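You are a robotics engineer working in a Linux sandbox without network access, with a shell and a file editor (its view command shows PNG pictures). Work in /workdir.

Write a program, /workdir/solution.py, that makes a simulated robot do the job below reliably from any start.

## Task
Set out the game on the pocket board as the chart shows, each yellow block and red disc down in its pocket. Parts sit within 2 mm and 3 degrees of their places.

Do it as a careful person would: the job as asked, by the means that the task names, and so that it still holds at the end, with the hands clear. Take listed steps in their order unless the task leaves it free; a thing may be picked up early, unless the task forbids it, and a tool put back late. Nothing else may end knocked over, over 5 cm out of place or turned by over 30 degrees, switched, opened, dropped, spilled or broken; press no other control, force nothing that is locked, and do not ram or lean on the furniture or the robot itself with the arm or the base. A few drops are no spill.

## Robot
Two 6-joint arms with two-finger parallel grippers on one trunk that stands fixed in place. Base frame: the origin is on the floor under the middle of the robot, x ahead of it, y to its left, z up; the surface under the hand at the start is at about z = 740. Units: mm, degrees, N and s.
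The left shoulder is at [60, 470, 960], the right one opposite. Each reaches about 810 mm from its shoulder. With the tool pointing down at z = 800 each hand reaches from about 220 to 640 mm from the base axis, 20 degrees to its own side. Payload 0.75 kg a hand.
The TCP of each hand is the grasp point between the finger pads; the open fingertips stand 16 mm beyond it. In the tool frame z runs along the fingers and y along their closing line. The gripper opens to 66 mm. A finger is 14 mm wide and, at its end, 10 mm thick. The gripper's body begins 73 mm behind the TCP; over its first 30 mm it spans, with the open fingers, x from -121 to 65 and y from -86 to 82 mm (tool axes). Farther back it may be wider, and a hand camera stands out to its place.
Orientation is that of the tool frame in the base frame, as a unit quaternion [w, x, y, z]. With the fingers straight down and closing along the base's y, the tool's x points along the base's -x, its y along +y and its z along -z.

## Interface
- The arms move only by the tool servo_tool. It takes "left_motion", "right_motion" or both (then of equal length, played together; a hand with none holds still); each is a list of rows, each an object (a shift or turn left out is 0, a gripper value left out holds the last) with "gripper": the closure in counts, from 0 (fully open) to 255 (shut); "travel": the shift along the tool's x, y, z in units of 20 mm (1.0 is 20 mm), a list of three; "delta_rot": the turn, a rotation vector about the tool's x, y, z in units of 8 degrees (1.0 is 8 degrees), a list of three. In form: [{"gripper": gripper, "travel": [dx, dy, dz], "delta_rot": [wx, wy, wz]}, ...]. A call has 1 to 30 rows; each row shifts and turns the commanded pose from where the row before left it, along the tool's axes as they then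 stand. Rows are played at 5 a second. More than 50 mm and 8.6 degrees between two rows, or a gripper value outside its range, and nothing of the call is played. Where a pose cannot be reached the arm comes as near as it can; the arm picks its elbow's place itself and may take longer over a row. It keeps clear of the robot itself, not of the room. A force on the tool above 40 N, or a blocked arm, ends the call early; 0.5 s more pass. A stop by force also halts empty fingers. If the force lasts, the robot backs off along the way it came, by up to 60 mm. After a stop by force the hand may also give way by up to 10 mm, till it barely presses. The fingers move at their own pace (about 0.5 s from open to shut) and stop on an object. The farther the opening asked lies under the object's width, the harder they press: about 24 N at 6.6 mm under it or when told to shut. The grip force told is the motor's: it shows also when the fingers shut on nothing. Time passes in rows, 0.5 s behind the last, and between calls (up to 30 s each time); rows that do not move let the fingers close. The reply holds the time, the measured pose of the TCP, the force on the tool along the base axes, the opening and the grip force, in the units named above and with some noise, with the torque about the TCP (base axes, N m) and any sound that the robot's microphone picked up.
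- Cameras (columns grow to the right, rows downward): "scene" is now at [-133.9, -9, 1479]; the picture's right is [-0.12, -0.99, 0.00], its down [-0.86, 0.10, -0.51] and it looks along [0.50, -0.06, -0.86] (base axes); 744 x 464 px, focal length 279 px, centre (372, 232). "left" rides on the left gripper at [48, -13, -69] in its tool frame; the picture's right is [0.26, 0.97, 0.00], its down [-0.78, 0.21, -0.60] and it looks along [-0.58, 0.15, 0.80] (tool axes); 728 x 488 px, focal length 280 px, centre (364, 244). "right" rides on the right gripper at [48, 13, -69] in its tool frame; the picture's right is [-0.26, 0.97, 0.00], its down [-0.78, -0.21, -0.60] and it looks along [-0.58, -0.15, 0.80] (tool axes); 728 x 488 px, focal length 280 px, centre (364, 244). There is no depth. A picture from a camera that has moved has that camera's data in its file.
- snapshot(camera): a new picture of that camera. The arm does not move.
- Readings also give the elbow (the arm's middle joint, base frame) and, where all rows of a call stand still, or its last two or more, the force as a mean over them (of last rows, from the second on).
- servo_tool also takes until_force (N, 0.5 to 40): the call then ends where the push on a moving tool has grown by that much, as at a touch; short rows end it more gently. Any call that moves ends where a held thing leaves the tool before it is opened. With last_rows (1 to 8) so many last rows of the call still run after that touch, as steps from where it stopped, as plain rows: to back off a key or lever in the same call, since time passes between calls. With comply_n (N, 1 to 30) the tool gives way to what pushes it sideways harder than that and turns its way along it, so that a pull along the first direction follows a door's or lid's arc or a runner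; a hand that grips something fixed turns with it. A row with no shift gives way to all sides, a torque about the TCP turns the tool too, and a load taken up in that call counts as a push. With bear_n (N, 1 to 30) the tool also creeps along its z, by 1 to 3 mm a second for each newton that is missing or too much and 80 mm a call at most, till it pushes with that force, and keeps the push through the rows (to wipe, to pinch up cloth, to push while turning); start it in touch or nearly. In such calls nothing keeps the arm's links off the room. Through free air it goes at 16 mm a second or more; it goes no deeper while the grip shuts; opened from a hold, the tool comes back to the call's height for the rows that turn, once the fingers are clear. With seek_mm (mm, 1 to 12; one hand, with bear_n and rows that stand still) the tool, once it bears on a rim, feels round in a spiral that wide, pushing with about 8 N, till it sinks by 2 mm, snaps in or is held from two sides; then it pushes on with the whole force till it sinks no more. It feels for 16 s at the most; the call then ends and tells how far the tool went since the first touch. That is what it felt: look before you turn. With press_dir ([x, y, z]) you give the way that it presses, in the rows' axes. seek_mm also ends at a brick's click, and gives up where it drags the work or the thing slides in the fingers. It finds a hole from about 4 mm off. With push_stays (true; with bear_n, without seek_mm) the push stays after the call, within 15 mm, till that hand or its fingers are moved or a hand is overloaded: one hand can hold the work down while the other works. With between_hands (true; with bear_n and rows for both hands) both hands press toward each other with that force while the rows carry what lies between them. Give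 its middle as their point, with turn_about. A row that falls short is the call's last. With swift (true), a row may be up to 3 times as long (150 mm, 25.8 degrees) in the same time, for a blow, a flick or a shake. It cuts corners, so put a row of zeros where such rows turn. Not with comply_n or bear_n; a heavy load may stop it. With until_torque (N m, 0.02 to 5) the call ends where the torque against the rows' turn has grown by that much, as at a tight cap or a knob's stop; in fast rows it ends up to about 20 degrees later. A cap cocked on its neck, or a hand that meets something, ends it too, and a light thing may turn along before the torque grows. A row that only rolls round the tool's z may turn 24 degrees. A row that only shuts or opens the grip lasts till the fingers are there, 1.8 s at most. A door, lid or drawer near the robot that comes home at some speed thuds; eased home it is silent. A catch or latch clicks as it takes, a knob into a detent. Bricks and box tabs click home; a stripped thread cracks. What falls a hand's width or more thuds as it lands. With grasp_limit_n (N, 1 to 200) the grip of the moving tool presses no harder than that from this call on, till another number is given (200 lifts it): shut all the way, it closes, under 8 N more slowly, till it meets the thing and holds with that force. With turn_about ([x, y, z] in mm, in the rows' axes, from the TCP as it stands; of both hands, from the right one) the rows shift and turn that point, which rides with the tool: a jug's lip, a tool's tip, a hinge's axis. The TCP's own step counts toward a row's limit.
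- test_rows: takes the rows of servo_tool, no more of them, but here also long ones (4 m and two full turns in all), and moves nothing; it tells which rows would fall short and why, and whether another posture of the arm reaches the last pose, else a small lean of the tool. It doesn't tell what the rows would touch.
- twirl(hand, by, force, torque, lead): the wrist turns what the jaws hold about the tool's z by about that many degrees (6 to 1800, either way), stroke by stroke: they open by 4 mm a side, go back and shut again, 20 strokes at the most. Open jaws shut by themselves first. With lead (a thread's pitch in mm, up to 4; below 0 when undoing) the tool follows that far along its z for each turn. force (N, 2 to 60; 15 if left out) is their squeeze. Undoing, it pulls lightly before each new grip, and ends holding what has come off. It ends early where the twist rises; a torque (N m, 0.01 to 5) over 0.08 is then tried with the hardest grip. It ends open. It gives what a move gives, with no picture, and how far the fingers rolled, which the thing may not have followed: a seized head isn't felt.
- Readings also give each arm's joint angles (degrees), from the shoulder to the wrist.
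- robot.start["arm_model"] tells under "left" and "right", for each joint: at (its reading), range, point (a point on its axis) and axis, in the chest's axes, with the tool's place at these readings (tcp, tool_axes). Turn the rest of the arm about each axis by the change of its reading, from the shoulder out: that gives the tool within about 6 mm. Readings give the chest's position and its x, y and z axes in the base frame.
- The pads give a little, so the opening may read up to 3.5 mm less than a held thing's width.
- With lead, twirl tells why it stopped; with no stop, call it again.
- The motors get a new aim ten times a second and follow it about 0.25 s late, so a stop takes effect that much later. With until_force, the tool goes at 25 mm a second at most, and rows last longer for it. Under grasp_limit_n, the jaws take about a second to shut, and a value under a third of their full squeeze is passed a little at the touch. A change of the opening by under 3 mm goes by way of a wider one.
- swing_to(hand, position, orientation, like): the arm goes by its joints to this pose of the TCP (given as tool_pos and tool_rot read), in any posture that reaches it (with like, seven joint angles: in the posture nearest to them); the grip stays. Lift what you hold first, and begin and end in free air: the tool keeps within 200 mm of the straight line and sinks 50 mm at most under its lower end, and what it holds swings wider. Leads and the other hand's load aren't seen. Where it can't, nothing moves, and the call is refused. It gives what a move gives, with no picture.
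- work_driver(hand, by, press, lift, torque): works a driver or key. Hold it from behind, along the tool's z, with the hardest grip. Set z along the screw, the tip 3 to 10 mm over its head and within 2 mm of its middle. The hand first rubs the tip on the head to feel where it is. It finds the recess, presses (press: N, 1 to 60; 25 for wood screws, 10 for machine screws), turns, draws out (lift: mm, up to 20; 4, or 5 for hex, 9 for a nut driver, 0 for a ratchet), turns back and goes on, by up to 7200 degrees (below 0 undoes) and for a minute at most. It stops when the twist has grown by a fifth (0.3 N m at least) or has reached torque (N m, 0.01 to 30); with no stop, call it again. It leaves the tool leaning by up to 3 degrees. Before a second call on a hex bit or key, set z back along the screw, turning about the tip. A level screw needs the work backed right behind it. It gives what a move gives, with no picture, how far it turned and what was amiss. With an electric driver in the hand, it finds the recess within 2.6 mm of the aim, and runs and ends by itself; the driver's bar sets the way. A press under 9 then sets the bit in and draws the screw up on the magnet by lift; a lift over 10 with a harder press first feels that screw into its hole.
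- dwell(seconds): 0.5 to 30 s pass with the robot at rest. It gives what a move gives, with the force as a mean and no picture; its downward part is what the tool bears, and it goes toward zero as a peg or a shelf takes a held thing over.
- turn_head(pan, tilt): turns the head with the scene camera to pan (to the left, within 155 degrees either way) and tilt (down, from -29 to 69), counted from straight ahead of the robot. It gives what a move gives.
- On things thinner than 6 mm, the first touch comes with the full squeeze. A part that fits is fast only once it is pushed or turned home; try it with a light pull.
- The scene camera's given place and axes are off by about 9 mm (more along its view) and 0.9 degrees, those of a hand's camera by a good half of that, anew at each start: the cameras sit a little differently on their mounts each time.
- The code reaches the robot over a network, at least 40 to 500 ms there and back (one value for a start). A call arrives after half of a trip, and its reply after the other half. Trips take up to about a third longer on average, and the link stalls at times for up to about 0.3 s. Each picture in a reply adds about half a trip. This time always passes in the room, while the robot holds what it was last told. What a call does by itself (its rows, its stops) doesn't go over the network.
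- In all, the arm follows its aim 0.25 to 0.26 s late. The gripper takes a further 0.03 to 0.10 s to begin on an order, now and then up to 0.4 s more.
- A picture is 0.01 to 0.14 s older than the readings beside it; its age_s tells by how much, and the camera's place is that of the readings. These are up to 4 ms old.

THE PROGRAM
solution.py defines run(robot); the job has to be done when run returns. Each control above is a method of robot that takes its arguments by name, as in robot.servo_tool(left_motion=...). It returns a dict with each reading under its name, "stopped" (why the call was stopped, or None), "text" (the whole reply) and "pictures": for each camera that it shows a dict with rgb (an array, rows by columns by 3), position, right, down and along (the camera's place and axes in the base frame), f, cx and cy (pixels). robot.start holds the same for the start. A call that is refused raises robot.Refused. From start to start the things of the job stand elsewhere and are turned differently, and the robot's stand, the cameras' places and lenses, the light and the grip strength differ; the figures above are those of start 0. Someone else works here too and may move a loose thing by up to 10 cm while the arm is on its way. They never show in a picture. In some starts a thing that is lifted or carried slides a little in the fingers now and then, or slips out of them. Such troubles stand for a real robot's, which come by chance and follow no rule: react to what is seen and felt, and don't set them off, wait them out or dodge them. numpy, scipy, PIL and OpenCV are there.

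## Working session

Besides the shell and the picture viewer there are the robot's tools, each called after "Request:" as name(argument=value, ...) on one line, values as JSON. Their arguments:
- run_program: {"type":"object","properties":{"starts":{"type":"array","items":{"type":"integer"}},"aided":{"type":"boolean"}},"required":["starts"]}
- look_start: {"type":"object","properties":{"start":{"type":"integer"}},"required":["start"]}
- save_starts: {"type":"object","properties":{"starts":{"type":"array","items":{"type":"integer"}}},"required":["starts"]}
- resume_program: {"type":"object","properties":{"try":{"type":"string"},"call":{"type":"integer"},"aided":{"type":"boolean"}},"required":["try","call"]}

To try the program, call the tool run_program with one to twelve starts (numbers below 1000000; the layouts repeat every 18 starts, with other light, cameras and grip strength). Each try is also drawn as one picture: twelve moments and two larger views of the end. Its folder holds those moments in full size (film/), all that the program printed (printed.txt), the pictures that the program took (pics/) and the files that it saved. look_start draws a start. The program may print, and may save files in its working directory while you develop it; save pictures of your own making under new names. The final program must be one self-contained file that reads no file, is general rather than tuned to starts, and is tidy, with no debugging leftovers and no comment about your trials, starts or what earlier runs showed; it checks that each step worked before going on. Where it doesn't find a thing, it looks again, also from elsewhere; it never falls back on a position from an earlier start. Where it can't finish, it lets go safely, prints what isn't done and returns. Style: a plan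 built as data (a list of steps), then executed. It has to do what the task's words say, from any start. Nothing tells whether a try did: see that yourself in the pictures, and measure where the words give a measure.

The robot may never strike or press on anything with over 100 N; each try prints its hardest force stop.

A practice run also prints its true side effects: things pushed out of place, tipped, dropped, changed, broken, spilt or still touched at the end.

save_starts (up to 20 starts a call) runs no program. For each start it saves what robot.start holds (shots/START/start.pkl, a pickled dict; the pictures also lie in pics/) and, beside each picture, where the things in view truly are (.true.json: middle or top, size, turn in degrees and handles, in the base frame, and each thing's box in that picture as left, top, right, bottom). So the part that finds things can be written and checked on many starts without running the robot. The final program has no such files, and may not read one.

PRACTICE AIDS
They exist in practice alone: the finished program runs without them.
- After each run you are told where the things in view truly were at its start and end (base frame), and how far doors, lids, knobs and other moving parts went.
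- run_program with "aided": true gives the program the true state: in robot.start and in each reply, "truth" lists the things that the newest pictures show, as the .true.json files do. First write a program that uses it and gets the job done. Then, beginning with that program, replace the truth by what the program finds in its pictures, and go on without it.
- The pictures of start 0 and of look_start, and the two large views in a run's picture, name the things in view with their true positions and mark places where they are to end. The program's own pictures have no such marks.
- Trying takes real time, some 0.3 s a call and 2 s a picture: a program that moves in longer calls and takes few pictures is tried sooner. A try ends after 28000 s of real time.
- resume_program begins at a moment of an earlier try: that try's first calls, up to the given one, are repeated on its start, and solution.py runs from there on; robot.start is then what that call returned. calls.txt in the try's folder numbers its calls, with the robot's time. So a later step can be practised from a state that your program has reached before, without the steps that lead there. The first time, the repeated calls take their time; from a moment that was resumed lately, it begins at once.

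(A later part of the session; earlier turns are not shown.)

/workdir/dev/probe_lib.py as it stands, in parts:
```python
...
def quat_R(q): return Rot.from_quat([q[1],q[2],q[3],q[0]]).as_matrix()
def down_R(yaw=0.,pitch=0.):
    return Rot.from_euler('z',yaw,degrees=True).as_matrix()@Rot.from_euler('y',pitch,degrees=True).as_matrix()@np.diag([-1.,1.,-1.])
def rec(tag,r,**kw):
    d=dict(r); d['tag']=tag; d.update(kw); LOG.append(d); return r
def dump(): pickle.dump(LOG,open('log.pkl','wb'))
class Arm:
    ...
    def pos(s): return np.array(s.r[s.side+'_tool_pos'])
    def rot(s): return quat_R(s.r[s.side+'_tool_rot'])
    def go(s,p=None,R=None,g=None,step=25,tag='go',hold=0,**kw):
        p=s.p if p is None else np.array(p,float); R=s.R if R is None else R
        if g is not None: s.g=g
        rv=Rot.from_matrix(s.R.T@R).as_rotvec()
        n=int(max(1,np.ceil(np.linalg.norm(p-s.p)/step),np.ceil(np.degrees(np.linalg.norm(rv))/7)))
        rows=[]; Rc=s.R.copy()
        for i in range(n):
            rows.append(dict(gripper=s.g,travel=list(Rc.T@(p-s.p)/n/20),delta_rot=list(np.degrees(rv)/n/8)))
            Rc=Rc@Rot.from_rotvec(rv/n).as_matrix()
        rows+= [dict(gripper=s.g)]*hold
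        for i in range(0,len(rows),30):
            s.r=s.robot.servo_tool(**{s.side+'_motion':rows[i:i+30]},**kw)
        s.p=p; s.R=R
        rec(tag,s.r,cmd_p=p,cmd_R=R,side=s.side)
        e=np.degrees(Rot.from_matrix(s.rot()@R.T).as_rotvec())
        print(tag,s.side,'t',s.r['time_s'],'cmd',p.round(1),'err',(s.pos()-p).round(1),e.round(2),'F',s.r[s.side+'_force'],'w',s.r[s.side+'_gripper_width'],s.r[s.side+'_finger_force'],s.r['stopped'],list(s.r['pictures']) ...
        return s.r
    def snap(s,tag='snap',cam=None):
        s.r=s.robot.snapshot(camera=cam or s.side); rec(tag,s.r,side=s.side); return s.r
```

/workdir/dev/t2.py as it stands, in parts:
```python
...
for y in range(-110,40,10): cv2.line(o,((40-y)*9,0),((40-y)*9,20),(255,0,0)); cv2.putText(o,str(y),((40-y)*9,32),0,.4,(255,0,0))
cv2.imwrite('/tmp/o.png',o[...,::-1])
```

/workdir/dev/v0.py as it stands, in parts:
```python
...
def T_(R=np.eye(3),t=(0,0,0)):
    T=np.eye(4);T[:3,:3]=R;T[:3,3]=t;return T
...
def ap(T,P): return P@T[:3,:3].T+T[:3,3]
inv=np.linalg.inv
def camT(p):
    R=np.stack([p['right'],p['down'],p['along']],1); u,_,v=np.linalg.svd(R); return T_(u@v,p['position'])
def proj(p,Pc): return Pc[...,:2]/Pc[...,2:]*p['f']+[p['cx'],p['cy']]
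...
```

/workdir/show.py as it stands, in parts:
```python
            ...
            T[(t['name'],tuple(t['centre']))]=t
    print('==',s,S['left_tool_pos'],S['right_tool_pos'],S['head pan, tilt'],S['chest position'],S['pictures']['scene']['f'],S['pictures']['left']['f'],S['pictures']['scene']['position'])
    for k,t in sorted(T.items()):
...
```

View /tmp/h.png

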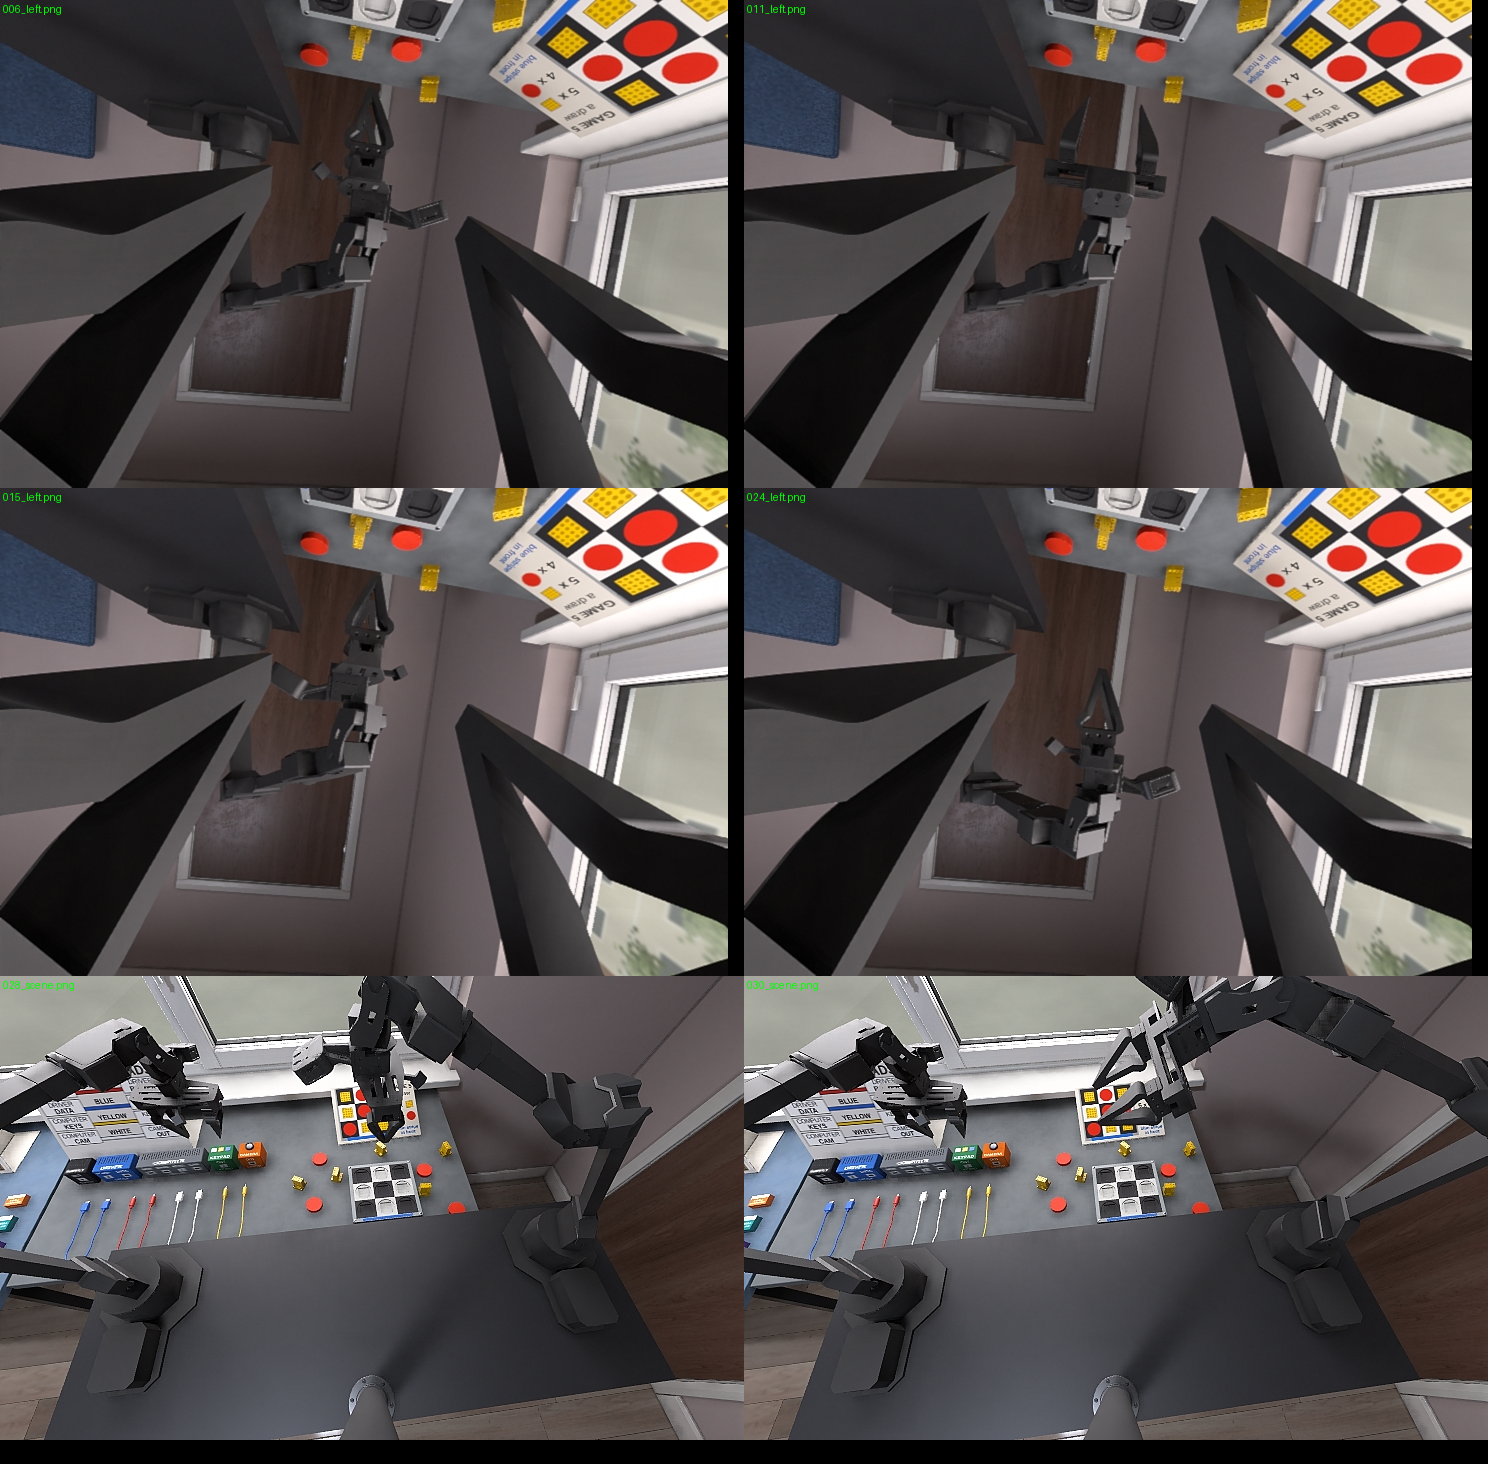

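```bash
cd /workdir/dev; cat > t3.py <<'E'
from v0 import *
from probe_lib import quat_R
L=pickle.load(open('/workdir/runs/004_start0/log.pkl','rb'))
S=[d for d in L if 'left' in d['pictures'] and d['tag']=='side']
G=[L[i-1] for i,d in enumerate(L) if d['tag']=='side']
outs=[]
for k,ax in ((7,0),(5,0),(2,1)):
    d=G[k]; p=S[k]['pictures']['left']
    T=inv(camT(p))@T_(quat_R(d['right_tool_rot']),d['right_tool_pos'])
    s=1.6
    Z,X=np.meshgrid(np.arange(-280,80,1/s),np.arange(-160,140,1/s),indexing='ij')
    P=np.stack([X,0*X,Z] if ax==0 else [0*X,X,Z],-1)
    uv=proj(p,ap(T,P)).astype('f4')
    o=cv2.remap(p['rgb'],uv[...,0],uv[...,1],cv2.INTER_CUBIC)
    o=(255*(o/255.)**.55).astype('u1').copy()
    for z in range(-280,80,20): cv2.line(o,(0,int((z+280)*s)),(480,int((z+280)*s)),(0,150,0) if z%100==0 else (120,150,120)); cv2.putText(o,str(z),(2,int((z+280)*s)),0,.35,(255,0,0))
    for x in range(-160,140,20): cv2.line(o,(int((x+160)*s),0),(int((x+160)*s),600),(0,150,0) if x%100==0 else (120,150,120)); cv2.putText(o,str(x),(int((x+160)*s),12),0,.3,(255,0,0))
    outs.append(o)
cv2.imwrite('/tmp/o.png',np.hstack(outs)[...,::-1])
E
python3 t3.py
```

```text
(no output)
```

View /tmp/o.png

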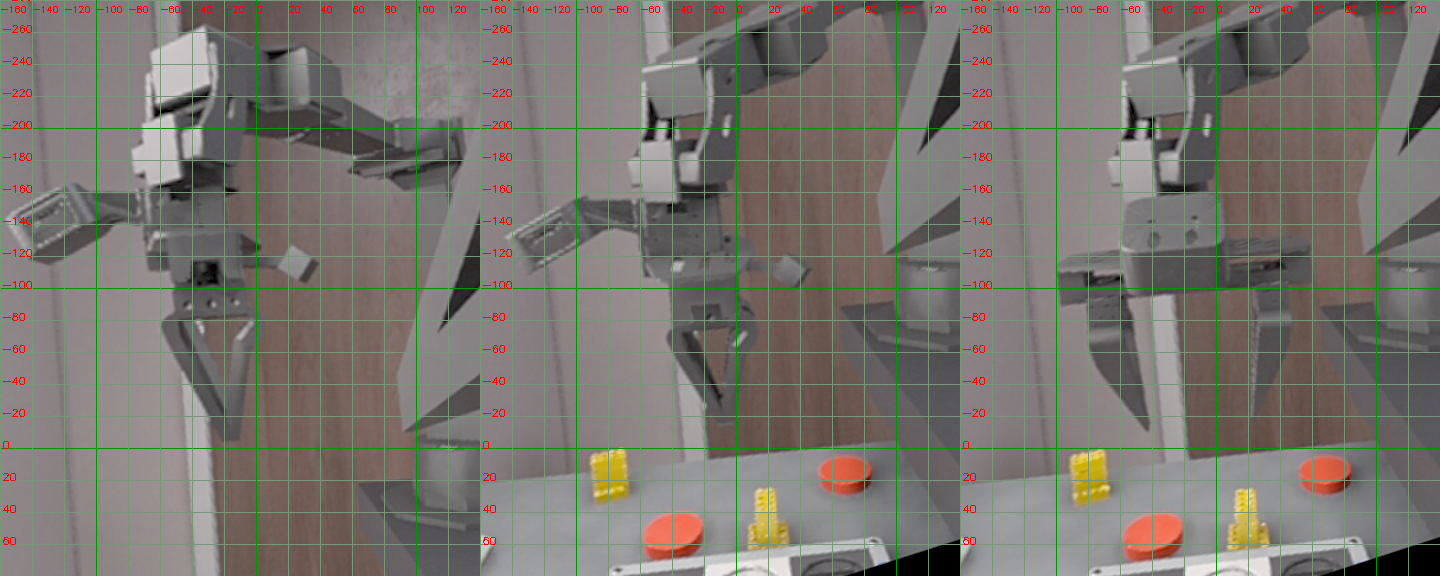

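```bash
cd /workdir/dev; cat > t4.py <<'E'
from v0 import *
import json
np.set_printoptions(suppress=True,precision=1,linewidth=200)
def ortho(p,T,z,x0,x1,y0,y1,s):
    X,Y=np.meshgrid(np.arange(x0,x1,1/s),np.arange(y0,y1,1/s),indexing='ij')
    uv=proj(p,ap(T,np.stack([X,Y,np.full_like(X,z)],-1))).astype('f4')
    return cv2.remap(p['rgb'],uv[...,0],uv[...,1],cv2.INTER_LINEAR)
out={}
for s in range(18):
    S=pickle.load(open(f'/workdir/shots/{s}/start.pkl','rb')); p=S['pictures']['scene']; Ci=inv(camT(p))
    o=ortho(p,Ci,750,150,800,-450,450,.5).astype('f4').mean(2)
    best=(-1,)
    for a in range(-20,21,2):
        g=np.arange(-92,93,2.); X,Y=np.meshgrid(g,g,indexing='ij'); c,sn=np.cos(np.radians(a)),np.sin(np.radians(a))
        U,V=c*X+sn*Y,-sn*X+c*Y
        t=np.where((np.round(U/62)+np.round(V/62))%2==0,-1,1)*((abs(U)<93)&(abs(V)<93))
        r=cv2.matchTemplate(o,t.astype('f4'),cv2.TM_CCOEFF_NORMED); k=np.unravel_index(r.argmax(),r.shape)
        if r.max()>best[0]: best=(r.max(),a,150+2*k[0]+92,-450+2*k[1]+92)
    th={}
    for c in ['scene','left','right']:
        for t in json.load(open(f'/workdir/shots/{s}/pics/000_{c}.true.json'))['things']: th[(t['name'],tuple(t['centre']))]=t
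    rgb=ortho(p,Ci,752,150,800,-450,450,.5).astype('f4'); m=((rgb[...,0]-rgb[...,1])>45)&(rgb[...,1]-rgb[...,2]<30)
    n,lab,st,cen=cv2.connectedComponentsWithStats(m.astype('u1'))
    cs=np.array([[150+2*c[1],-450+2*c[0]] for c,a in zip(cen[1:],st[1:,4]) if 400<a<750])
    offs=[]
    for t in th.values():
        if t['name']=='thick disc':
            d=np.array(t['centre'][:2])-cs; k=np.linalg.norm(d,axis=1).argmin()
            if np.linalg.norm(d[k])<45: offs.append(d[k])
    off=np.mean(offs,0)
    b=np.array(best[2:])+off
    ch=[t['centre'][:2] for t in th.values() if t['name']=='game chart']
    pl=[t['centre'][:2] for t in th.values() if t['name']=='yellow plug']
    print(s,round(best[0],2),'yaw',best[1],'board',b,'off',off,np.std(offs,0),'chart',ch,'plug',sorted(pl)[:1])
    out[s]=dict(board=b,yaw=best[1],things=[t for t in th.values() if t['name'] in('thick disc','glued block','game chart')])
    D=lambda q:np.array([np.hypot(q[0]-60,q[1]-470),np.hypot(q[0]-60,q[1]+470)])
    print('   cells',[tuple(D(b+62*np.array([i,j])).astype(int).tolist()) for i in (1,0,-1) for j in (1,0,-1)])
    print('   blocks',sorted(tuple(D(t['centre']).astype(int).tolist()) for t in th.values() if t['name']=='glued block'),'discs',sorted(tuple(D(t['centre']).astype(int).tolist()) for t in th.values() if t['name']=='thick disc'))
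pickle.dump(out,open('layouts.pkl','wb'))
S=pickle.load(open(f'/workdir/shots/8/start.pkl','rb')); p=S['pictures']['scene']
for u,v in((200,284),(500,282)):
    d=camT(p)[:3,:3]@[(u-372)/p['f'],(v-232)/p['f'],1]; print(p['position']+d*(833-p['position'][2])/d[2])
E
python3 t4.py
```

```text
0 0.93 yaw 0 board [ 328.9 -100.7] off [-27.1   3.3] [1.8 0.4] chart [[646.0, -114.0]] plug [[381.0, 335.0]]
   cells [(606, 543), (659, 495), (714, 451), (575, 508), (630, 456), (687, 408), (549, 478), (607, 423), (665, 370)]
   blocks [(444, 708), (543, 613), (722, 556), (740, 347), (894, 421)] discs [(427, 634), (560, 702), (785, 398), (798, 233)]
1 0.85 yaw 0 board [ 330.8 -102.9] off [-11.2   9.1] [2.4 8.5] chart [[645.0, -141.0]] plug [[381.0, 335.0]]
   cells [(609, 542), (662, 495), (716, 451), (578, 507), (633, 456), (690, 407), (551, 477), (609, 422), (668, 369)]
   blocks [(506, 648), (582, 648), (663, 602), (763, 517), (925, 483)] discs [(367, 681), (425, 752), (781, 317), (826, 397)]
2 0.93 yaw 0 board [ 331.8 -101.5] off [  3.8 -11.5] [0.7 0.4] chart [[653.0, -83.0]] plug [[381.0, 335.0]]
   cells [(609, 544), (661, 497), (716, 453), (577, 509), (632, 457), (689, 409), (551, 478), (608, 423), (667, 371)]
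   blocks [(404, 749), (585, 663), (699, 547), (790, 519), (843, 480)] discs [(547, 600), (633, 609), (785, 420), (918, 556)]
3 0.92 yaw 0 board [ 331.3 -151.7] off [-10.7  -3.7] [1.5 1.6] chart [[638.0, -152.0]] plug [[381.0, 285.0]]
   cells [(651, 505), (705, 460), (760, 420), (622, 467), (678, 418), (735, 373), (597, 434), (655, 380), (715, 330)]
   blocks [(474, 570), (575, 586), (829, 349), (916, 303), (969, 492)] discs [(405, 654), (623, 722), (817, 258), (886, 411)]
4 0.91 yaw 0 board [ 430.3 -101.8] off [22.3 -5.8] [1.  1.1] chart [[741.0, -119.0]] plug []
   cells [(668, 609), (716, 567), (767, 529), (630, 567), (681, 522), (734, 480), (595, 529), (649, 480), (704, 434)]
   blocks [(492, 787), (682, 716), (739, 830), (760, 649), (904, 435)] discs [(451, 656), (788, 436), (852, 513), (973, 557)]
5 0.9 yaw 0 board [382.2 -52.4] off [ -9.8 -22.4] [1.5 3.3] chart [[703.0, -55.0]] plug [[431.0, 385.0]]
   cells [(599, 614), (648, 567), (699, 523), (561, 577), (613, 527), (667, 479), (528, 545), (583, 492), (639, 440)]
   blocks [(352, 756), (501, 710), (603, 712), (664, 657), (704, 351)] discs [(439, 652), (598, 834), (767, 289), (848, 501)]
6 0.89 yaw 2 board [433.7   0.6] off [9.7 2.6] [2.2 3.5] chart [] plug [[481.0, 435.0]]
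   cells [(596, 688), (640, 641), (687, 597), (552, 650), (599, 600), (649, 553), (512, 617), (563, 564), (616, 513)]
   blocks [(517, 932), (538, 766), (609, 873), (726, 375), (774, 644)] discs [(444, 828), (456, 691), (691, 677), (769, 487)]
7 0.92 yaw 0 board [380.8 -52.1] off [-3.2  3.9] [1.3 2.4] chart [] plug []
   cells [(598, 613), (647, 566), (698, 522), (560, 577), (612, 526), (666, 479), (527, 545), (582, 491), (638, 440)]
   blocks [(417, 738), (497, 706), (649, 671), (732, 609), (801, 415)] discs [(439, 659), (560, 777), (759, 323), (921, 604)]
8 0.9 yaw 0 board [379.8 -50.7] off [-16.2  -0.7] [1.5 2.1] chart [] plug [[431.0, 385.0]]
   cells [(596, 614), (645, 567), (696, 522), (559, 577), (611, 527), (664, 479), (526, 545), (581, 492), (637, 440)]
   blocks [(479, 794), (627, 707), (677, 635), (774, 568), (789, 487)] discs [(483, 684), (661, 777), (729, 313), (828, 413)]
9 0.92 yaw 0 board [ 331.5 -100.3] off [-6.5  7.7] [2.4 2. ] chart [[652.0, -53.0]] plug [[381.0, 335.0]]
   cells [(607, 545), (660, 497), (714, 453), (576, 510), (631, 458), (688, 410), (549, 479), (607, 424), (666, 372)]
   blocks [(543, 717), (693, 553), (774, 512), (849, 402), (886, 518)] discs [(445, 580), (572, 643), (784, 370), (861, 227)]
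10 0.91 yaw 0 board [380.2 -49.8] off [ 2.2 -7.8] [1.5 1. ] chart [[710.0, -57.0]] plug [[431.0, 385.0]]
   cells [(596, 615), (645, 568), (696, 523), (558, 578), (610, 528), (664, 480), (525, 546), (580, 493), (636, 441)]
   blocks [(462, 686), (488, 767), (583, 738), (629, 827), (846, 513)] discs [(405, 638), (687, 614), (736, 320), (811, 442)]
11 0.91 yaw 0 board [ 432.3 -101.2] off [-3.7  8.8] [2.7 1.6] chart [] plug [[481.0, 335.0]]
   cells [(669, 611), (717, 569), (767, 531), (630, 569), (681, 524), (734, 482), (596, 530), (649, 481), (705, 436)]
   blocks [(415, 677), (650, 748), (764, 320), (769, 644), (832, 612)] discs [(553, 789), (596, 669), (835, 423), (935, 629)]
12 0.87 yaw 0 board [431.2 -51. ] off [-20.8 -13. ] [3.7 2.3] chart [] plug []
   cells [(631, 647), (677, 602), (726, 561), (590, 607), (639, 559), (691, 515), (553, 571), (605, 520), (659, 472)]
   blocks [(443, 639), (498, 662), (525, 837), (864, 481), (891, 570)] discs [(425, 761), (582, 709), (790, 436), (815, 525)]
13 0.91 yaw 0 board [430.7  -0.4] off [ -9.3 -12.4] [1.  2.2] chart [] plug [[481.0, 435.0]]
   cells [(594, 685), (639, 638), (686, 594), (551, 648), (598, 598), (648, 550), (511, 614), (562, 561), (615, 511)]
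   blocks [(521, 868), (648, 814), (739, 472), (753, 538), (773, 385)] discs [(469, 765), (700, 422), (718, 698), (865, 623)]
14 0.87 yaw 2 board [ 428.8 -151.3] off [ 20.8 -17.3] [3.3 5.9] chart [] plug [[481.0, 285.0]]
   cells [(705, 574), (756, 535), (807, 501), (669, 530), (722, 487), (776, 449), (637, 488), (692, 442), (748, 400)]
   blocks [(436, 640), (626, 664), (811, 623), (943, 362), (956, 558)] discs [(550, 561), (690, 693), (831, 327), (914, 460)]
15 0.89 yaw 0 board [383.3  49.8] off [ 13.3 -10.2] [1.1 2. ] chart [] plug [[431.0, 485.0]]
   cells [(526, 697), (570, 647), (617, 598), (482, 665), (530, 612), (580, 560), (443, 637), (494, 581), (548, 527)]
   blocks [(294, 815), (637, 691), (709, 573), (774, 496), (799, 558)] discs [(453, 818), (564, 877), (630, 495), (689, 403)]
16 0.91 yaw 0 board [430.8 -99.7] off [-1.2  8.3] [0.5 0.6] chart [[735.0, -76.0]] plug [[481.0, 335.0]]
   cells [(667, 611), (715, 569), (765, 531), (628, 569), (679, 524), (732, 482), (594, 531), (647, 482), (703, 436)]
   blocks [(488, 698), (658, 732), (730, 679), (898, 415), (923, 481)] discs [(429, 656), (561, 828), (816, 364), (860, 506)]
17 0.89 yaw 0 board [381.5 -52.3] off [-24.5 -28.3] [2.5 0.9] chart [[691.0, -38.0]] plug []
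   cells [(599, 614), (647, 567), (698, 523), (561, 577), (613, 527), (666, 479), (528, 545), (583, 491), (639, 440)]
   blocks [(475, 839), (544, 685), (598, 763), (762, 432), (903, 620)] discs [(387, 756), (437, 656), (714, 337), (828, 519)]
[190.7 379.2 833. ]
[ 193.3 -285.6  833. ]
```

```bash
cd /workdir/dev; cat > kin0.py <<'E'
import numpy as np
from scipy.spatial.transform import Rotation as Rot
JOINTS=[0,1,3,4,5,6]
def turn(axis,a):
    x,y,z=axis; K=np.array([[0,-z,y],[z,0,-x],[-y,x,0]])
    return np.eye(3)+np.sin(a)*K+(1-np.cos(a))*K@K
class Chain:
    def __init__(s,start,side):
        m=start['arm_model'][side]
        s.at=np.radians(m['at'])[JOINTS]; s.range=np.radians(m['range'])[JOINTS]
        base=np.array([0,0,960.])
        s.point=np.array(m['point'])[JOINTS]+base
        ax=np.array(m['axis'])[JOINTS]; s.axis=ax/np.linalg.norm(ax,axis=1)[:,None]
        s.home=np.eye(4); s.home[:3,:3]=Rot.from_matrix(np.array(m['tool_axes']).T).as_matrix(); s.home[:3,3]=m['tcp']+base
    def fk(s,q,full=False):
        T=np.eye(4); A=[];P=[]
        for a,p,d in zip(s.axis,s.point,q-s.at):
            A.append(T[:3,:3]@a); P.append(T[:3,:3]@p+T[:3,3])
            M=np.eye(4); M[:3,:3]=turn(a,d); M[:3,3]=p-M[:3,:3]@p; T=T@M
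        T=T@s.home
        if not full: return T
        A=np.array(A);P=np.array(P)
        return T,np.vstack([np.cross(A,T[:3,3]-P).T,A.T]),A,P
    def ik(s,T,q):
        q=q.copy()
        for _ in range(50):
            C,J,_,_=s.fk(q,True)
            e=np.r_[T[:3,3]-C[:3,3],Rot.from_matrix(T[:3,:3]@C[:3,:3].T).as_rotvec()]
            d=np.linalg.solve(J,e); d*=min(1,.3/max(abs(d).max(),1e-12)); q+=d
            if abs(d).max()<1e-7: break
        return q
    def measured(s,r,side):
        q=np.radians(r[side+'_joint angles'])[JOINTS]
        w,x,y,z=r[side+'_tool_rot']; R=Rot.from_quat([x,y,z,w]).as_matrix()
        C,J,_,_=s.fk(q,True)
        e=np.r_[r[side+'_tool_pos']-C[:3,3],Rot.from_matrix(R@C[:3,:3].T).as_rotvec()]
        W=np.r_[[1/.08]*3,[1/.0008]*3]
        return q+np.linalg.lstsq(np.vstack([J*W[:,None],np.eye(6)/.0007]),np.r_[e*W,np.zeros(6)],rcond=None)[0]
E
cat > t5.py <<'E'
from v0 import *
from kin0 import *
np.set_printoptions(suppress=True,precision=2,linewidth=200)
L=pickle.load(open('/workdir/runs/003_start0/log.pkl','rb'))
c=Chain(L[0],'right')
T,J,A,P=c.fk(np.zeros(6),True); print(T,A,P,sep='\n')
for d in L[1:]:
    if d['side']!='right' or 'cmd_p' not in d: continue
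    q0=np.radians(d['right_joint angles'])[JOINTS]
    q=c.measured(d,'right'); qc=c.ik(T_(d['cmd_R'],d['cmd_p']),q)
    print(d['tag'],c.fk(q0)[:3,3]-d['right_tool_pos'],np.degrees(q),np.degrees(qc-q))
E
python3 t5.py
```

```text
[[   1.     -0.     -0.    119.42]
 [   0.      1.     -0.   -469.99]
 [   0.      0.      1.   1759.67]
 [   0.      0.      0.      1.  ]]
[[ 0.  0.  1.]
 [-0.  1.  0.]
 [-0.  1. -0.]
 [ 0. -0.  1.]
 [-0.  1.  0.]
 [-0. -0.  1.]]
[[  60.   -470.    912.  ]
 [  60.   -470.    960.  ]
 [ 119.55 -469.97 1260.  ]
 [ 119.53 -470.03 1459.99]
 [ 119.57 -470.03 1559.95]
 [ 119.56 -469.96 1664.66]]
zero [ 0.3  -0.18 -0.03] [40.75  7.9  85.    0.3  87.93 40.27] [ 0.05 -0.    0.   -0.25 -0.06  0.02]
zero [ 0.38 -0.27 -0.04] [40.74  7.88 85.01  0.04 87.9  40.32] [ 0.05  0.01 -0.01  0.01 -0.03 -0.03]
zero [ 0.38 -0.27 -0.04] [40.74  7.88 85.01  0.04 87.9  40.32] [ 0.05  0.01 -0.01  0.01 -0.03 -0.03]
board [ 0.07 -0.24  0.23] [56.92 17.73 87.09 -0.1  75.67 57.01] [ 0.1   0.61 -0.71  0.14 -0.37 -0.04]
board [ 0.05 -0.19  0.2 ] [56.92 22.53 92.99 -0.21 64.07 57.31] [ 0.1   0.51  0.3   0.25 -0.38 -0.35]
board [0.05 0.24 0.14] [56.9  27.5  95.43 -0.22 56.7  57.31] [ 0.12  0.28  0.83  0.26 -0.72 -0.36]
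board [-0.16  0.07  0.24] [56.89 30.63 96.5  -0.22 52.48 57.31] [ 0.13  0.48  0.8   0.27 -0.86 -0.36]
dx [-0.28  0.2  -0.01] [56.87 30.8  96.5  -0.23 52.3  57.3 ] [ 0.04  0.4   0.64  0.28 -0.61 -0.47]
dx [-0.44 -0.11 -0.48] [56.88 30.96 96.57 -0.24 52.3  57.31] [-0.07  0.31  0.42  0.29 -0.54 -0.58]
dx [-0.39  0.06  0.02] [56.75 31.01 96.58 -0.19 52.29 57.13] [-0.06  0.34  0.26  0.24 -0.46 -0.51]
dx [0.43 0.3  0.64] [56.72 31.06 96.54 -0.19 52.31 57.11] [-0.13  0.38  0.14  0.23 -0.4  -0.6 ]
dx [0.57 0.11 0.36] [56.55 31.13 96.54 -0.19 52.32 56.93] [-0.07  0.39 -0.    0.24 -0.35 -0.52]
dx [-0.23  0.16  0.02] [56.46 31.31 96.49 -0.2  52.31 56.84] [-0.09  0.29 -0.11  0.24 -0.27 -0.54]
-dx [-0.39 -0.07 -0.46] [56.46 31.36 96.47 -0.2  52.31 56.84] [ 0.02  0.16  0.06  0.24 -0.33 -0.43]
-dx [-0.49 -0.17 -0.56] [56.46 31.35 96.46 -0.2  52.31 56.83] [ 0.13  0.08  0.23  0.25 -0.4  -0.32]
-dx [-0.49 -0.17 -0.46] [56.46 31.37 96.46 -0.2  52.3  56.83] [ 0.24 -0.01  0.38  0.25 -0.47 -0.21]
-dx [-0.19 -0.37 -0.36] [56.51 31.38 96.46 -0.2  52.29 56.81] [ 0.3  -0.11  0.54  0.25 -0.53 -0.08]
-dx [-0.16  0.   -0.07] [56.69 31.39 96.6  -0.22 52.07 57.01] [ 0.22 -0.2   0.54  0.27 -0.38 -0.17]
-dx [0.13 0.39 0.03] [56.69 31.38 96.65 -0.22 52.02 57.01] [ 0.33 -0.27  0.64  0.27 -0.4  -0.06]
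dy [ 0.16 -0.27 -0.28] [56.73 31.37 96.69 -0.19 52.   57.07] [ 0.36 -0.14  0.37  0.24 -0.27 -0.06]
dy [-0.23 -0.12 -0.18] [56.88 31.39 96.68 -0.19 51.99 57.19] [ 0.28 -0.03  0.15  0.24 -0.15 -0.11]
dy [0.33 0.24 0.23] [56.91 31.41 96.64 -0.18 52.02 57.2 ] [ 0.32  0.07 -0.04  0.23 -0.07 -0.05]
dy [ 0.15 -0.09  0.15] [57.02 31.42 96.39 -0.2  52.3  57.31] [ 0.28  0.19 -0.03  0.25 -0.25 -0.08]
dy [0.36 0.2  0.07] [57.12 31.39 96.34 -0.2  52.33 57.47] [ 0.25  0.34 -0.21  0.25 -0.16 -0.17]
dy [-0.33  0.17 -0.39] [57.27 31.45 96.2  -0.23 52.33 57.6 ] [ 0.17  0.4  -0.31  0.28 -0.05 -0.23]
-dy [-0.26  0.34  0.02] [57.26 31.49 96.12 -0.23 52.4  57.6 ] [ 0.11  0.24  0.01  0.28 -0.24 -0.3 ]
-dy [-0.26  0.24  0.02] [57.27 31.5  96.11 -0.23 52.4  57.6 ] [ 0.03  0.11  0.25  0.28 -0.35 -0.37]
-dy [-0.26  0.34  0.02] [57.26 31.49 96.12 -0.23 52.4  57.6 ] [-0.03 -0.01  0.48  0.28 -0.46 -0.44]
-dy [-0.37  0.13 -0.12] [57.26 31.5  96.38 -0.22 52.22 57.59] [-0.1  -0.14  0.45  0.27 -0.38 -0.51]
-dy [-0.11 -0.04 -0.05] [57.1  31.5  96.58 -0.23 52.11 57.52] [-0.01 -0.27  0.48  0.27 -0.39 -0.5 ]
-dy [ 0.25  0.02 -0.07] [57.12 31.48 96.82 -0.18 52.02 57.51] [-0.1  -0.37  0.47  0.23 -0.4  -0.57]
dz [0.25 0.22 0.03] [57.11 31.49 96.84 -0.19 52.02 57.51] [-0.09 -0.49  0.43  0.24 -0.26 -0.56]
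dz [0.41 0.56 0.81] [57.09 31.46 96.87 -0.17 52.01 57.44] [-0.07 -0.59  0.38  0.22 -0.1  -0.5 ]
dz [-0.35 -0.1  -0.  ] [57.07 31.42 96.86 -0.2  52.09 57.44] [-0.05 -0.65  0.35  0.25 -0.04 -0.49]
dz [-0.43  0.22  0.  ] [57.03 31.41 96.89 -0.17 52.31 57.42] [-0.01 -0.76  0.3   0.22 -0.12 -0.47]
dz [-0.43  0.32 -0.1 ] [57.03 31.39 96.9  -0.18 52.32 57.41] [-0.01 -0.86  0.26  0.22  0.01 -0.47]
dz [-0.51  0.22 -0.19] [57.03 31.38 96.89 -0.2  52.42 57.42] [-0.01 -0.97  0.25  0.24  0.06 -0.47]
-dz [-0.5   0.13 -0.29] [57.04 31.37 96.89 -0.19 52.49 57.42] [-0.02 -0.84  0.27  0.24 -0.16 -0.48]
-dz [-0.25  0.26  0.38] [57.05 31.34 96.9  -0.19 52.48 57.43] [-0.03 -0.7   0.28  0.23 -0.3  -0.48]
-dz [ 0.29 -0.15  0.38] [57.03 31.35 96.9  -0.17 52.48 57.42] [-0.01 -0.58  0.32  0.22 -0.44 -0.47]
-dz [0.28 0.04 0.28] [57.01 31.32 96.92 -0.16 52.4  57.41] [ 0.01 -0.45  0.32  0.21 -0.49 -0.46]
-dz [0.26 0.22 0.27] [57.   31.32 96.93 -0.18 52.22 57.41] [ 0.02 -0.32  0.34  0.23 -0.46 -0.46]
-dz [0.05 0.02 0.27] [57.   31.33 96.9  -0.19 52.09 57.41] [ 0.02 -0.22  0.39  0.24 -0.47 -0.46]
b [-0.56 -0.01  0.16] [53.76 32.24 92.36 -0.23 55.37 54.2 ] [ 0.11  0.33 -0.16  0.28 -0.11 -0.39]
grip [-0.53  0.   -0.31] [53.75 32.27 92.28 -0.21 55.38 54.19] [ 0.12  0.29 -0.07  0.26 -0.11 -0.39]
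grip [-0.48  0.49  0.12] [53.74 32.31 92.22 -0.16 55.4  54.17] [ 0.13  0.26 -0.01  0.2  -0.13 -0.37]
grip [-0.58  0.19 -0.08] [53.75 32.3  92.18 -0.14 55.39 53.79] [ 0.12  0.26  0.02  0.19 -0.13  0.01]
grip [0.34 0.14 0.25] [53.73 32.32 92.13 -0.13 55.42 53.78] [ 0.14  0.25  0.07  0.17 -0.16  0.02]
grip [ 0.11 -0.3  -0.25] [53.73 32.39 92.07 -0.2  55.62 53.8 ] [ 0.14  0.18  0.13  0.25 -0.36  0.  ]
b [-0.58 -0.19 -0.43] [53.76 29.86 90.76 -0.21 60.74 53.81] [ 0.11 -1.32 -0.33  0.25  0.3  -0.  ]
blk [-0.28 -0.17  0.02] [ 44.29  12.03 117.96  -0.01  50.49  44.28] [-0.   -0.58  0.51  0.05 -0.37 -0.06]
blk [-0.41 -0.04 -0.05] [ 44.27  14.72 119.56  -0.01  44.99  44.21] [ 0.02  0.73  0.38  0.06 -0.35  0.  ]
blk [-0.07 -0.34 -0.14] [ 44.22  12.09 119.07   0.12  49.78  44.1 ] [ 0.07 -0.65 -0.6  -0.08  0.34  0.12]
disc [ 0.2  -0.22  0.28] [ 34.62  18.53 107.02   0.25  54.27  34.52] [-0.06  0.54 -0.54 -0.22  0.23 -0.02]
disc [-0.29 -0.02  0.34] [ 34.57  24.66 108.06   0.33  46.67  34.41] [-0.01  0.41  0.45 -0.29 -0.21  0.08]
up [-0.15 -0.07 -0.55] [ 34.58  15.15 103.47   0.34  62.53  34.28] [-0.02 -0.96 -0.58 -0.31  0.44  0.22]
chart [0.33 0.27 0.22] [39.99 43.99 52.65  0.32 83.44 39.8 ] [ 0.28  0.41 -0.75 -0.29  0.29  0.43]
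```

```bash
cd /workdir; cat >> dev/probe_lib.py <<'E'
def T_(R=np.eye(3),t=(0,0,0)):
    T=np.eye(4);T[:3,:3]=R;T[:3,3]=t;return T
def through(s,Ts,tag,hold=0,**kw):
    rows=[]
    for T in Ts:
        rv=Rot.from_matrix(s.R.T@T[:3,:3]).as_rotvec()
        rows.append(dict(gripper=s.g,travel=list(s.R.T@(T[:3,3]-s.p)/20),delta_rot=list(np.degrees(rv)/8)))
        s.p=T[:3,3].copy(); s.R=T[:3,:3].copy()
    rows+=[dict(gripper=s.g)]*hold
    s.r=s.robot.servo_tool(**{s.side+'_motion':rows},**kw)
    rec(tag,s.r,cmd_p=s.p,cmd_R=s.R,side=s.side)
    e=np.degrees(Rot.from_matrix(s.rot()@s.R.T).as_rotvec())
    print(tag,s.side,'t',s.r['time_s'],'pos',s.pos(),'err',(s.pos()-s.p).round(1),e.round(2),s.r['stopped'])
Arm.through=through
E
cat dev/probe_lib.py dev/kin0.py > solution.py; cat >> solution.py <<'E'
def run(robot):
    rec('start',robot.start)
    rng=np.random.default_rng(1)
    arms={s:Arm(robot,s) for s in('left','right')}
    park=lambda a:a.go([300,400*(1 if a.side=='left' else -1),1050],down_R(0))
    for a in arms.values(): park(a)
    for side,a in arms.items():
        sg=1 if side=='left' else -1
        c=Chain(robot.start,side); q=c.at.copy()
        n=0
        while n<22:
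            p=np.array([rng.uniform(250,520),rng.uniform(-130,130),rng.uniform(830,960)])
            rad=np.degrees(np.arctan2(p[1]-470*sg,p[0]-60))
            yaw=rad+rng.uniform(-80,80); lean=rng.uniform(-15,35)
            R=down_R(yaw,-lean); w=p-200*R[:,2]
            if np.linalg.norm(w-[60,470*sg,960])>592 or w[0]<240: continue
            ray=R@np.array([-.35,0,.94]); cam=p+R@[48,0,-69]; hit=cam+ray*(750-cam[2])/ray[2]
            if np.linalg.norm(hit[:2]-[432,0])>60: continue
            n+=1
            a.go(p,R,tag='cal',hold=1); a.snap('cal')
        for k,(p,yaw,lean) in enumerate([([380,40*sg,830],0,0),([440,-20*sg,830],-50*sg,20)]):
            a.go(p,down_R(yaw,-lean),tag='mv')
            q0=c.ik(T_(a.R,a.p),c.measured(a.r,side))
            _,J,_,_=c.fk(q0,True); v=np.linalg.solve(J,[0,0,-1,0,0,0]); s=np.where(v>=0,1,-1)
            print('v',np.degrees(v*10))
            back=-v*15-s*np.radians([.8,1,1.5,1,1,1.5])
            for i,d in enumerate([(0,0),(0,0),(0,0),(.5,0),(1,0),(1,.5),(1,1),(0,0)]):
                q1=q0+np.linalg.solve(J,[*d,0,0,0,0])
                a.through([c.fk(q1+back*f) for f in (.5,1,1,.6,.3,.12,0)],'rep%d'%k,hold=1)
                if i in(0,2,6): a.snap('rep')
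            a.r=robot.dwell(seconds=3); print('dwell',a.pos()); a.snap('rep')
            a.through([c.fk(q0+v*f) for f in (2,4,6,8,10)],'down',hold=1); a.snap('rep')
            a.through([c.fk(q0+v*f) for f in (12,14,16,18,20)],'down',hold=1)
            band=np.radians([.4,1.2,.9,.4,.8,.6])
            for i,d in enumerate([(0,0),(0,0),(1,0),(1,1),(0,0)]):
                q1=q0+np.linalg.solve(J,[*d,0,0,0,0])
                a.through([c.fk(q1+band*s*(1-j/24)*(1 if j%4<2 else -1)) for j in range(25)],'dith%d'%k,hold=1)
                if i in(1,3): a.snap('dith')
            for sgn in (1,-1,1,-1):
                a.through([c.fk(q0+sgn*s*np.radians([1.5,0,0,2,0,3])*f) for f in (.5,1,1,.6,.3,.12,0)],'lash%d'%k,hold=1); a.snap('lash')
        a.go(a.p+[0,0,100]); park(a)
    dump()
E
```

```text
(no output)
```

Request:
run_program(starts=[6])

```text
start 6: the program ran to its end; ended at 405 s after 222 calls; force stops 0; side effects: none; picture: runs/005_start6/film.png
truly, at the start (base frame, mm): glued block middle [327.0, -206.0, 759.0], turned -131.0 degrees; thick disc middle [458.0, -189.0, 746.0], turned -171.0 degrees; glued block middle [586.0, -98.0, 759.0], turned 13.0 degrees; glued block middle [555.0, 320.0, 759.0], turned 22.0 degrees; thick disc middle [558.0, -10.0, 746.0], turned -135.0 degrees; thick disc middle [452.0, 260.0, 746.0], turned -178.0 degrees; thick disc middle [379.0, 143.0, 746.0], turned 38.0 degrees; glued block middle [499.0, 158.0, 759.0], turned 40.0 degrees; glued block middle [610.0, 208.0, 759.0], turned 170.0 degrees; yellow lead middle [371.0, 465.0, 743.0]; yellow plug middle [481.0, 435.0, 746.0], turned -90.0 degrees
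truly, at the end (base frame, mm): glued block middle [327.0, -206.0, 759.0], turned -131.0 degrees; thick disc middle [458.0, -189.0, 746.0], turned -171.0 degrees; glued block middle [586.0, -98.0, 759.0], turned 13.0 degrees; glued block middle [555.0, 320.0, 759.0], turned 22.0 degrees; thick disc middle [558.0, -10.0, 746.0], turned -135.0 degrees; thick disc middle [452.0, 260.0, 746.0], turned -178.0 degrees; thick disc middle [379.0, 143.0, 746.0], turned 38.0 degrees; glued block middle [499.0, 158.0, 759.0], turned 40.0 degrees; glued block middle [610.0, 208.0, 759.0], turned 170.0 degrees; yellow lead middle [371.0, 465.0, 743.0]; yellow plug middle [481.0, 435.0, 746.0], turned -90.0 degrees; yellow plug middle [481.0, 495.0, 746.0], turned -90.0 degrees
 right t 325.6 pos [379.  -38.7 828.6] err [-1.   1.3 -1.4] [0.23 0.46 0.23] None
lash0 right t 328.0 pos [382.5 -42.2 828.6] err [ 2.5 -2.2 -1.4] [-0.34  0.11 -0.46] None
lash0 right t 330.3 pos [379.3 -40.1 828.7] err [-0.7 -0.1 -1.3] [-0.11  0.57  0.34] None
lash0 right t 332.7 pos [382.1 -41.9 828.8] err [ 2.1 -1.9 -1.2] [-0.23  0.46 -0.11] None
mv right t 335.0 cmd [440.  20. 830.] err [-2.4 -2.   0.6] [-0.7   0.38 -0.23] F [-2.9, -4.4, 0.7] w 65.9 0.0 None []
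v [-2.18779718e-06  7.84345378e-01  4.90858550e-01 -1.84995902e-02
 -1.27498052e+00  3.01214618e-02]
rep1 right t 337.2 pos [440.   22.3 836.4] err [0.  2.3 6.4] [0.46 0.11 0.44] None
rep1 right t 339.5 pos [439.4  22.5 837.1] err [-0.6  2.5  7.1] [0.42 0.21 0.45] None
rep1 right t 341.7 pos [439.7  21.7 835.8] err [-0.3  1.7  5.8] [0.21 0.26 0.06] None
rep1 right t 344.1 pos [440.2  22.3 835.6] err [-0.3  2.3  5.6] [0.21 0.11 0.41] None
rep1 right t 346.3 pos [440.1  22.7 833.5] err [-0.9  2.7  3.5] [0.3  0.15 0.53] None
rep1 right t 348.5 pos [440.7  23.9 836.4] err [-0.3  3.4  6.4] [0.32 0.19 0.28] None
rep1 right t 350.7 pos [440.2  22.7 833.9] err [-0.8  1.7  3.9] [0.28 0.29 0.29] None
rep1 right t 353.0 pos [439.3  23.3 834.7] err [-0.7  3.3  4.7] [ 0.43 -0.04  0.31] None
dwell [439.2  22.4 833.6]
down right t 358.5 pos [439.5  22.7 825.7] err [-0.4  2.8  5.7] [0.28 0.02 0.3 ] None
down right t 360.5 pos [440.1  22.9 815. ] err [0.3 3.2 5. ] [0.28 0.02 0.3 ] None
dith1 right t 366.3 pos [439.6  18.6 823.3] err [-0.4 -1.4 -6.7] [-0.51  0.96  0.08] None
dith1 right t 372.1 pos [439.5  18.3 823. ] err [-0.5 -1.7 -7. ] [-0.51  0.96  0.08] None
dith1 right t 378.0 pos [439.   18.  821.4] err [-2.  -2.  -8.6] [-0.78  0.96  0.16] None
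dith1 right t 383.8 pos [440.8  18.9 822.8] err [-0.2 -2.1 -7.2] [-0.73  0.59  0.16] None
dith1 right t 389.8 pos [439.   18.3 822.3] err [-1.  -1.7 -7.7] [-0.67  0.76  0.04] None
lash1 right t 392.0 pos [439.8  17.  822.7] err [-0.2 -3.  -7.3] [-1.08  0.57 -0.03] None
lash1 right t 394.3 pos [436.1  19.5 821.2] err [-3.9 -0.5 -8.8] [-0.69  0.98  0.33] None
lash1 right t 396.6 pos [440.2  16.9 822. ] err [ 0.2 -3.1 -8. ] [-0.8   0.6  -0.26] None
lash1 right t 399.0 pos [437.2  20.5 824. ] err [-2.8  0.5 -6. ] [-0.6   0.78  0.31] None
go right t 400.5 cmd [440.  20. 930.] err [ -3.   -1.  -18.7] [-1.57  1.21  0.32] F [0.4, 0.4, -1.1] w 65.9 0.0 None []
go right t 404.9 cmd [ 300. -400. 1050.] err [ 2.8  0.9 -1. ] [0.69 0.11 0.46] F [2.8, 1.2, 0.8] w 65.9 0.0 None []
```

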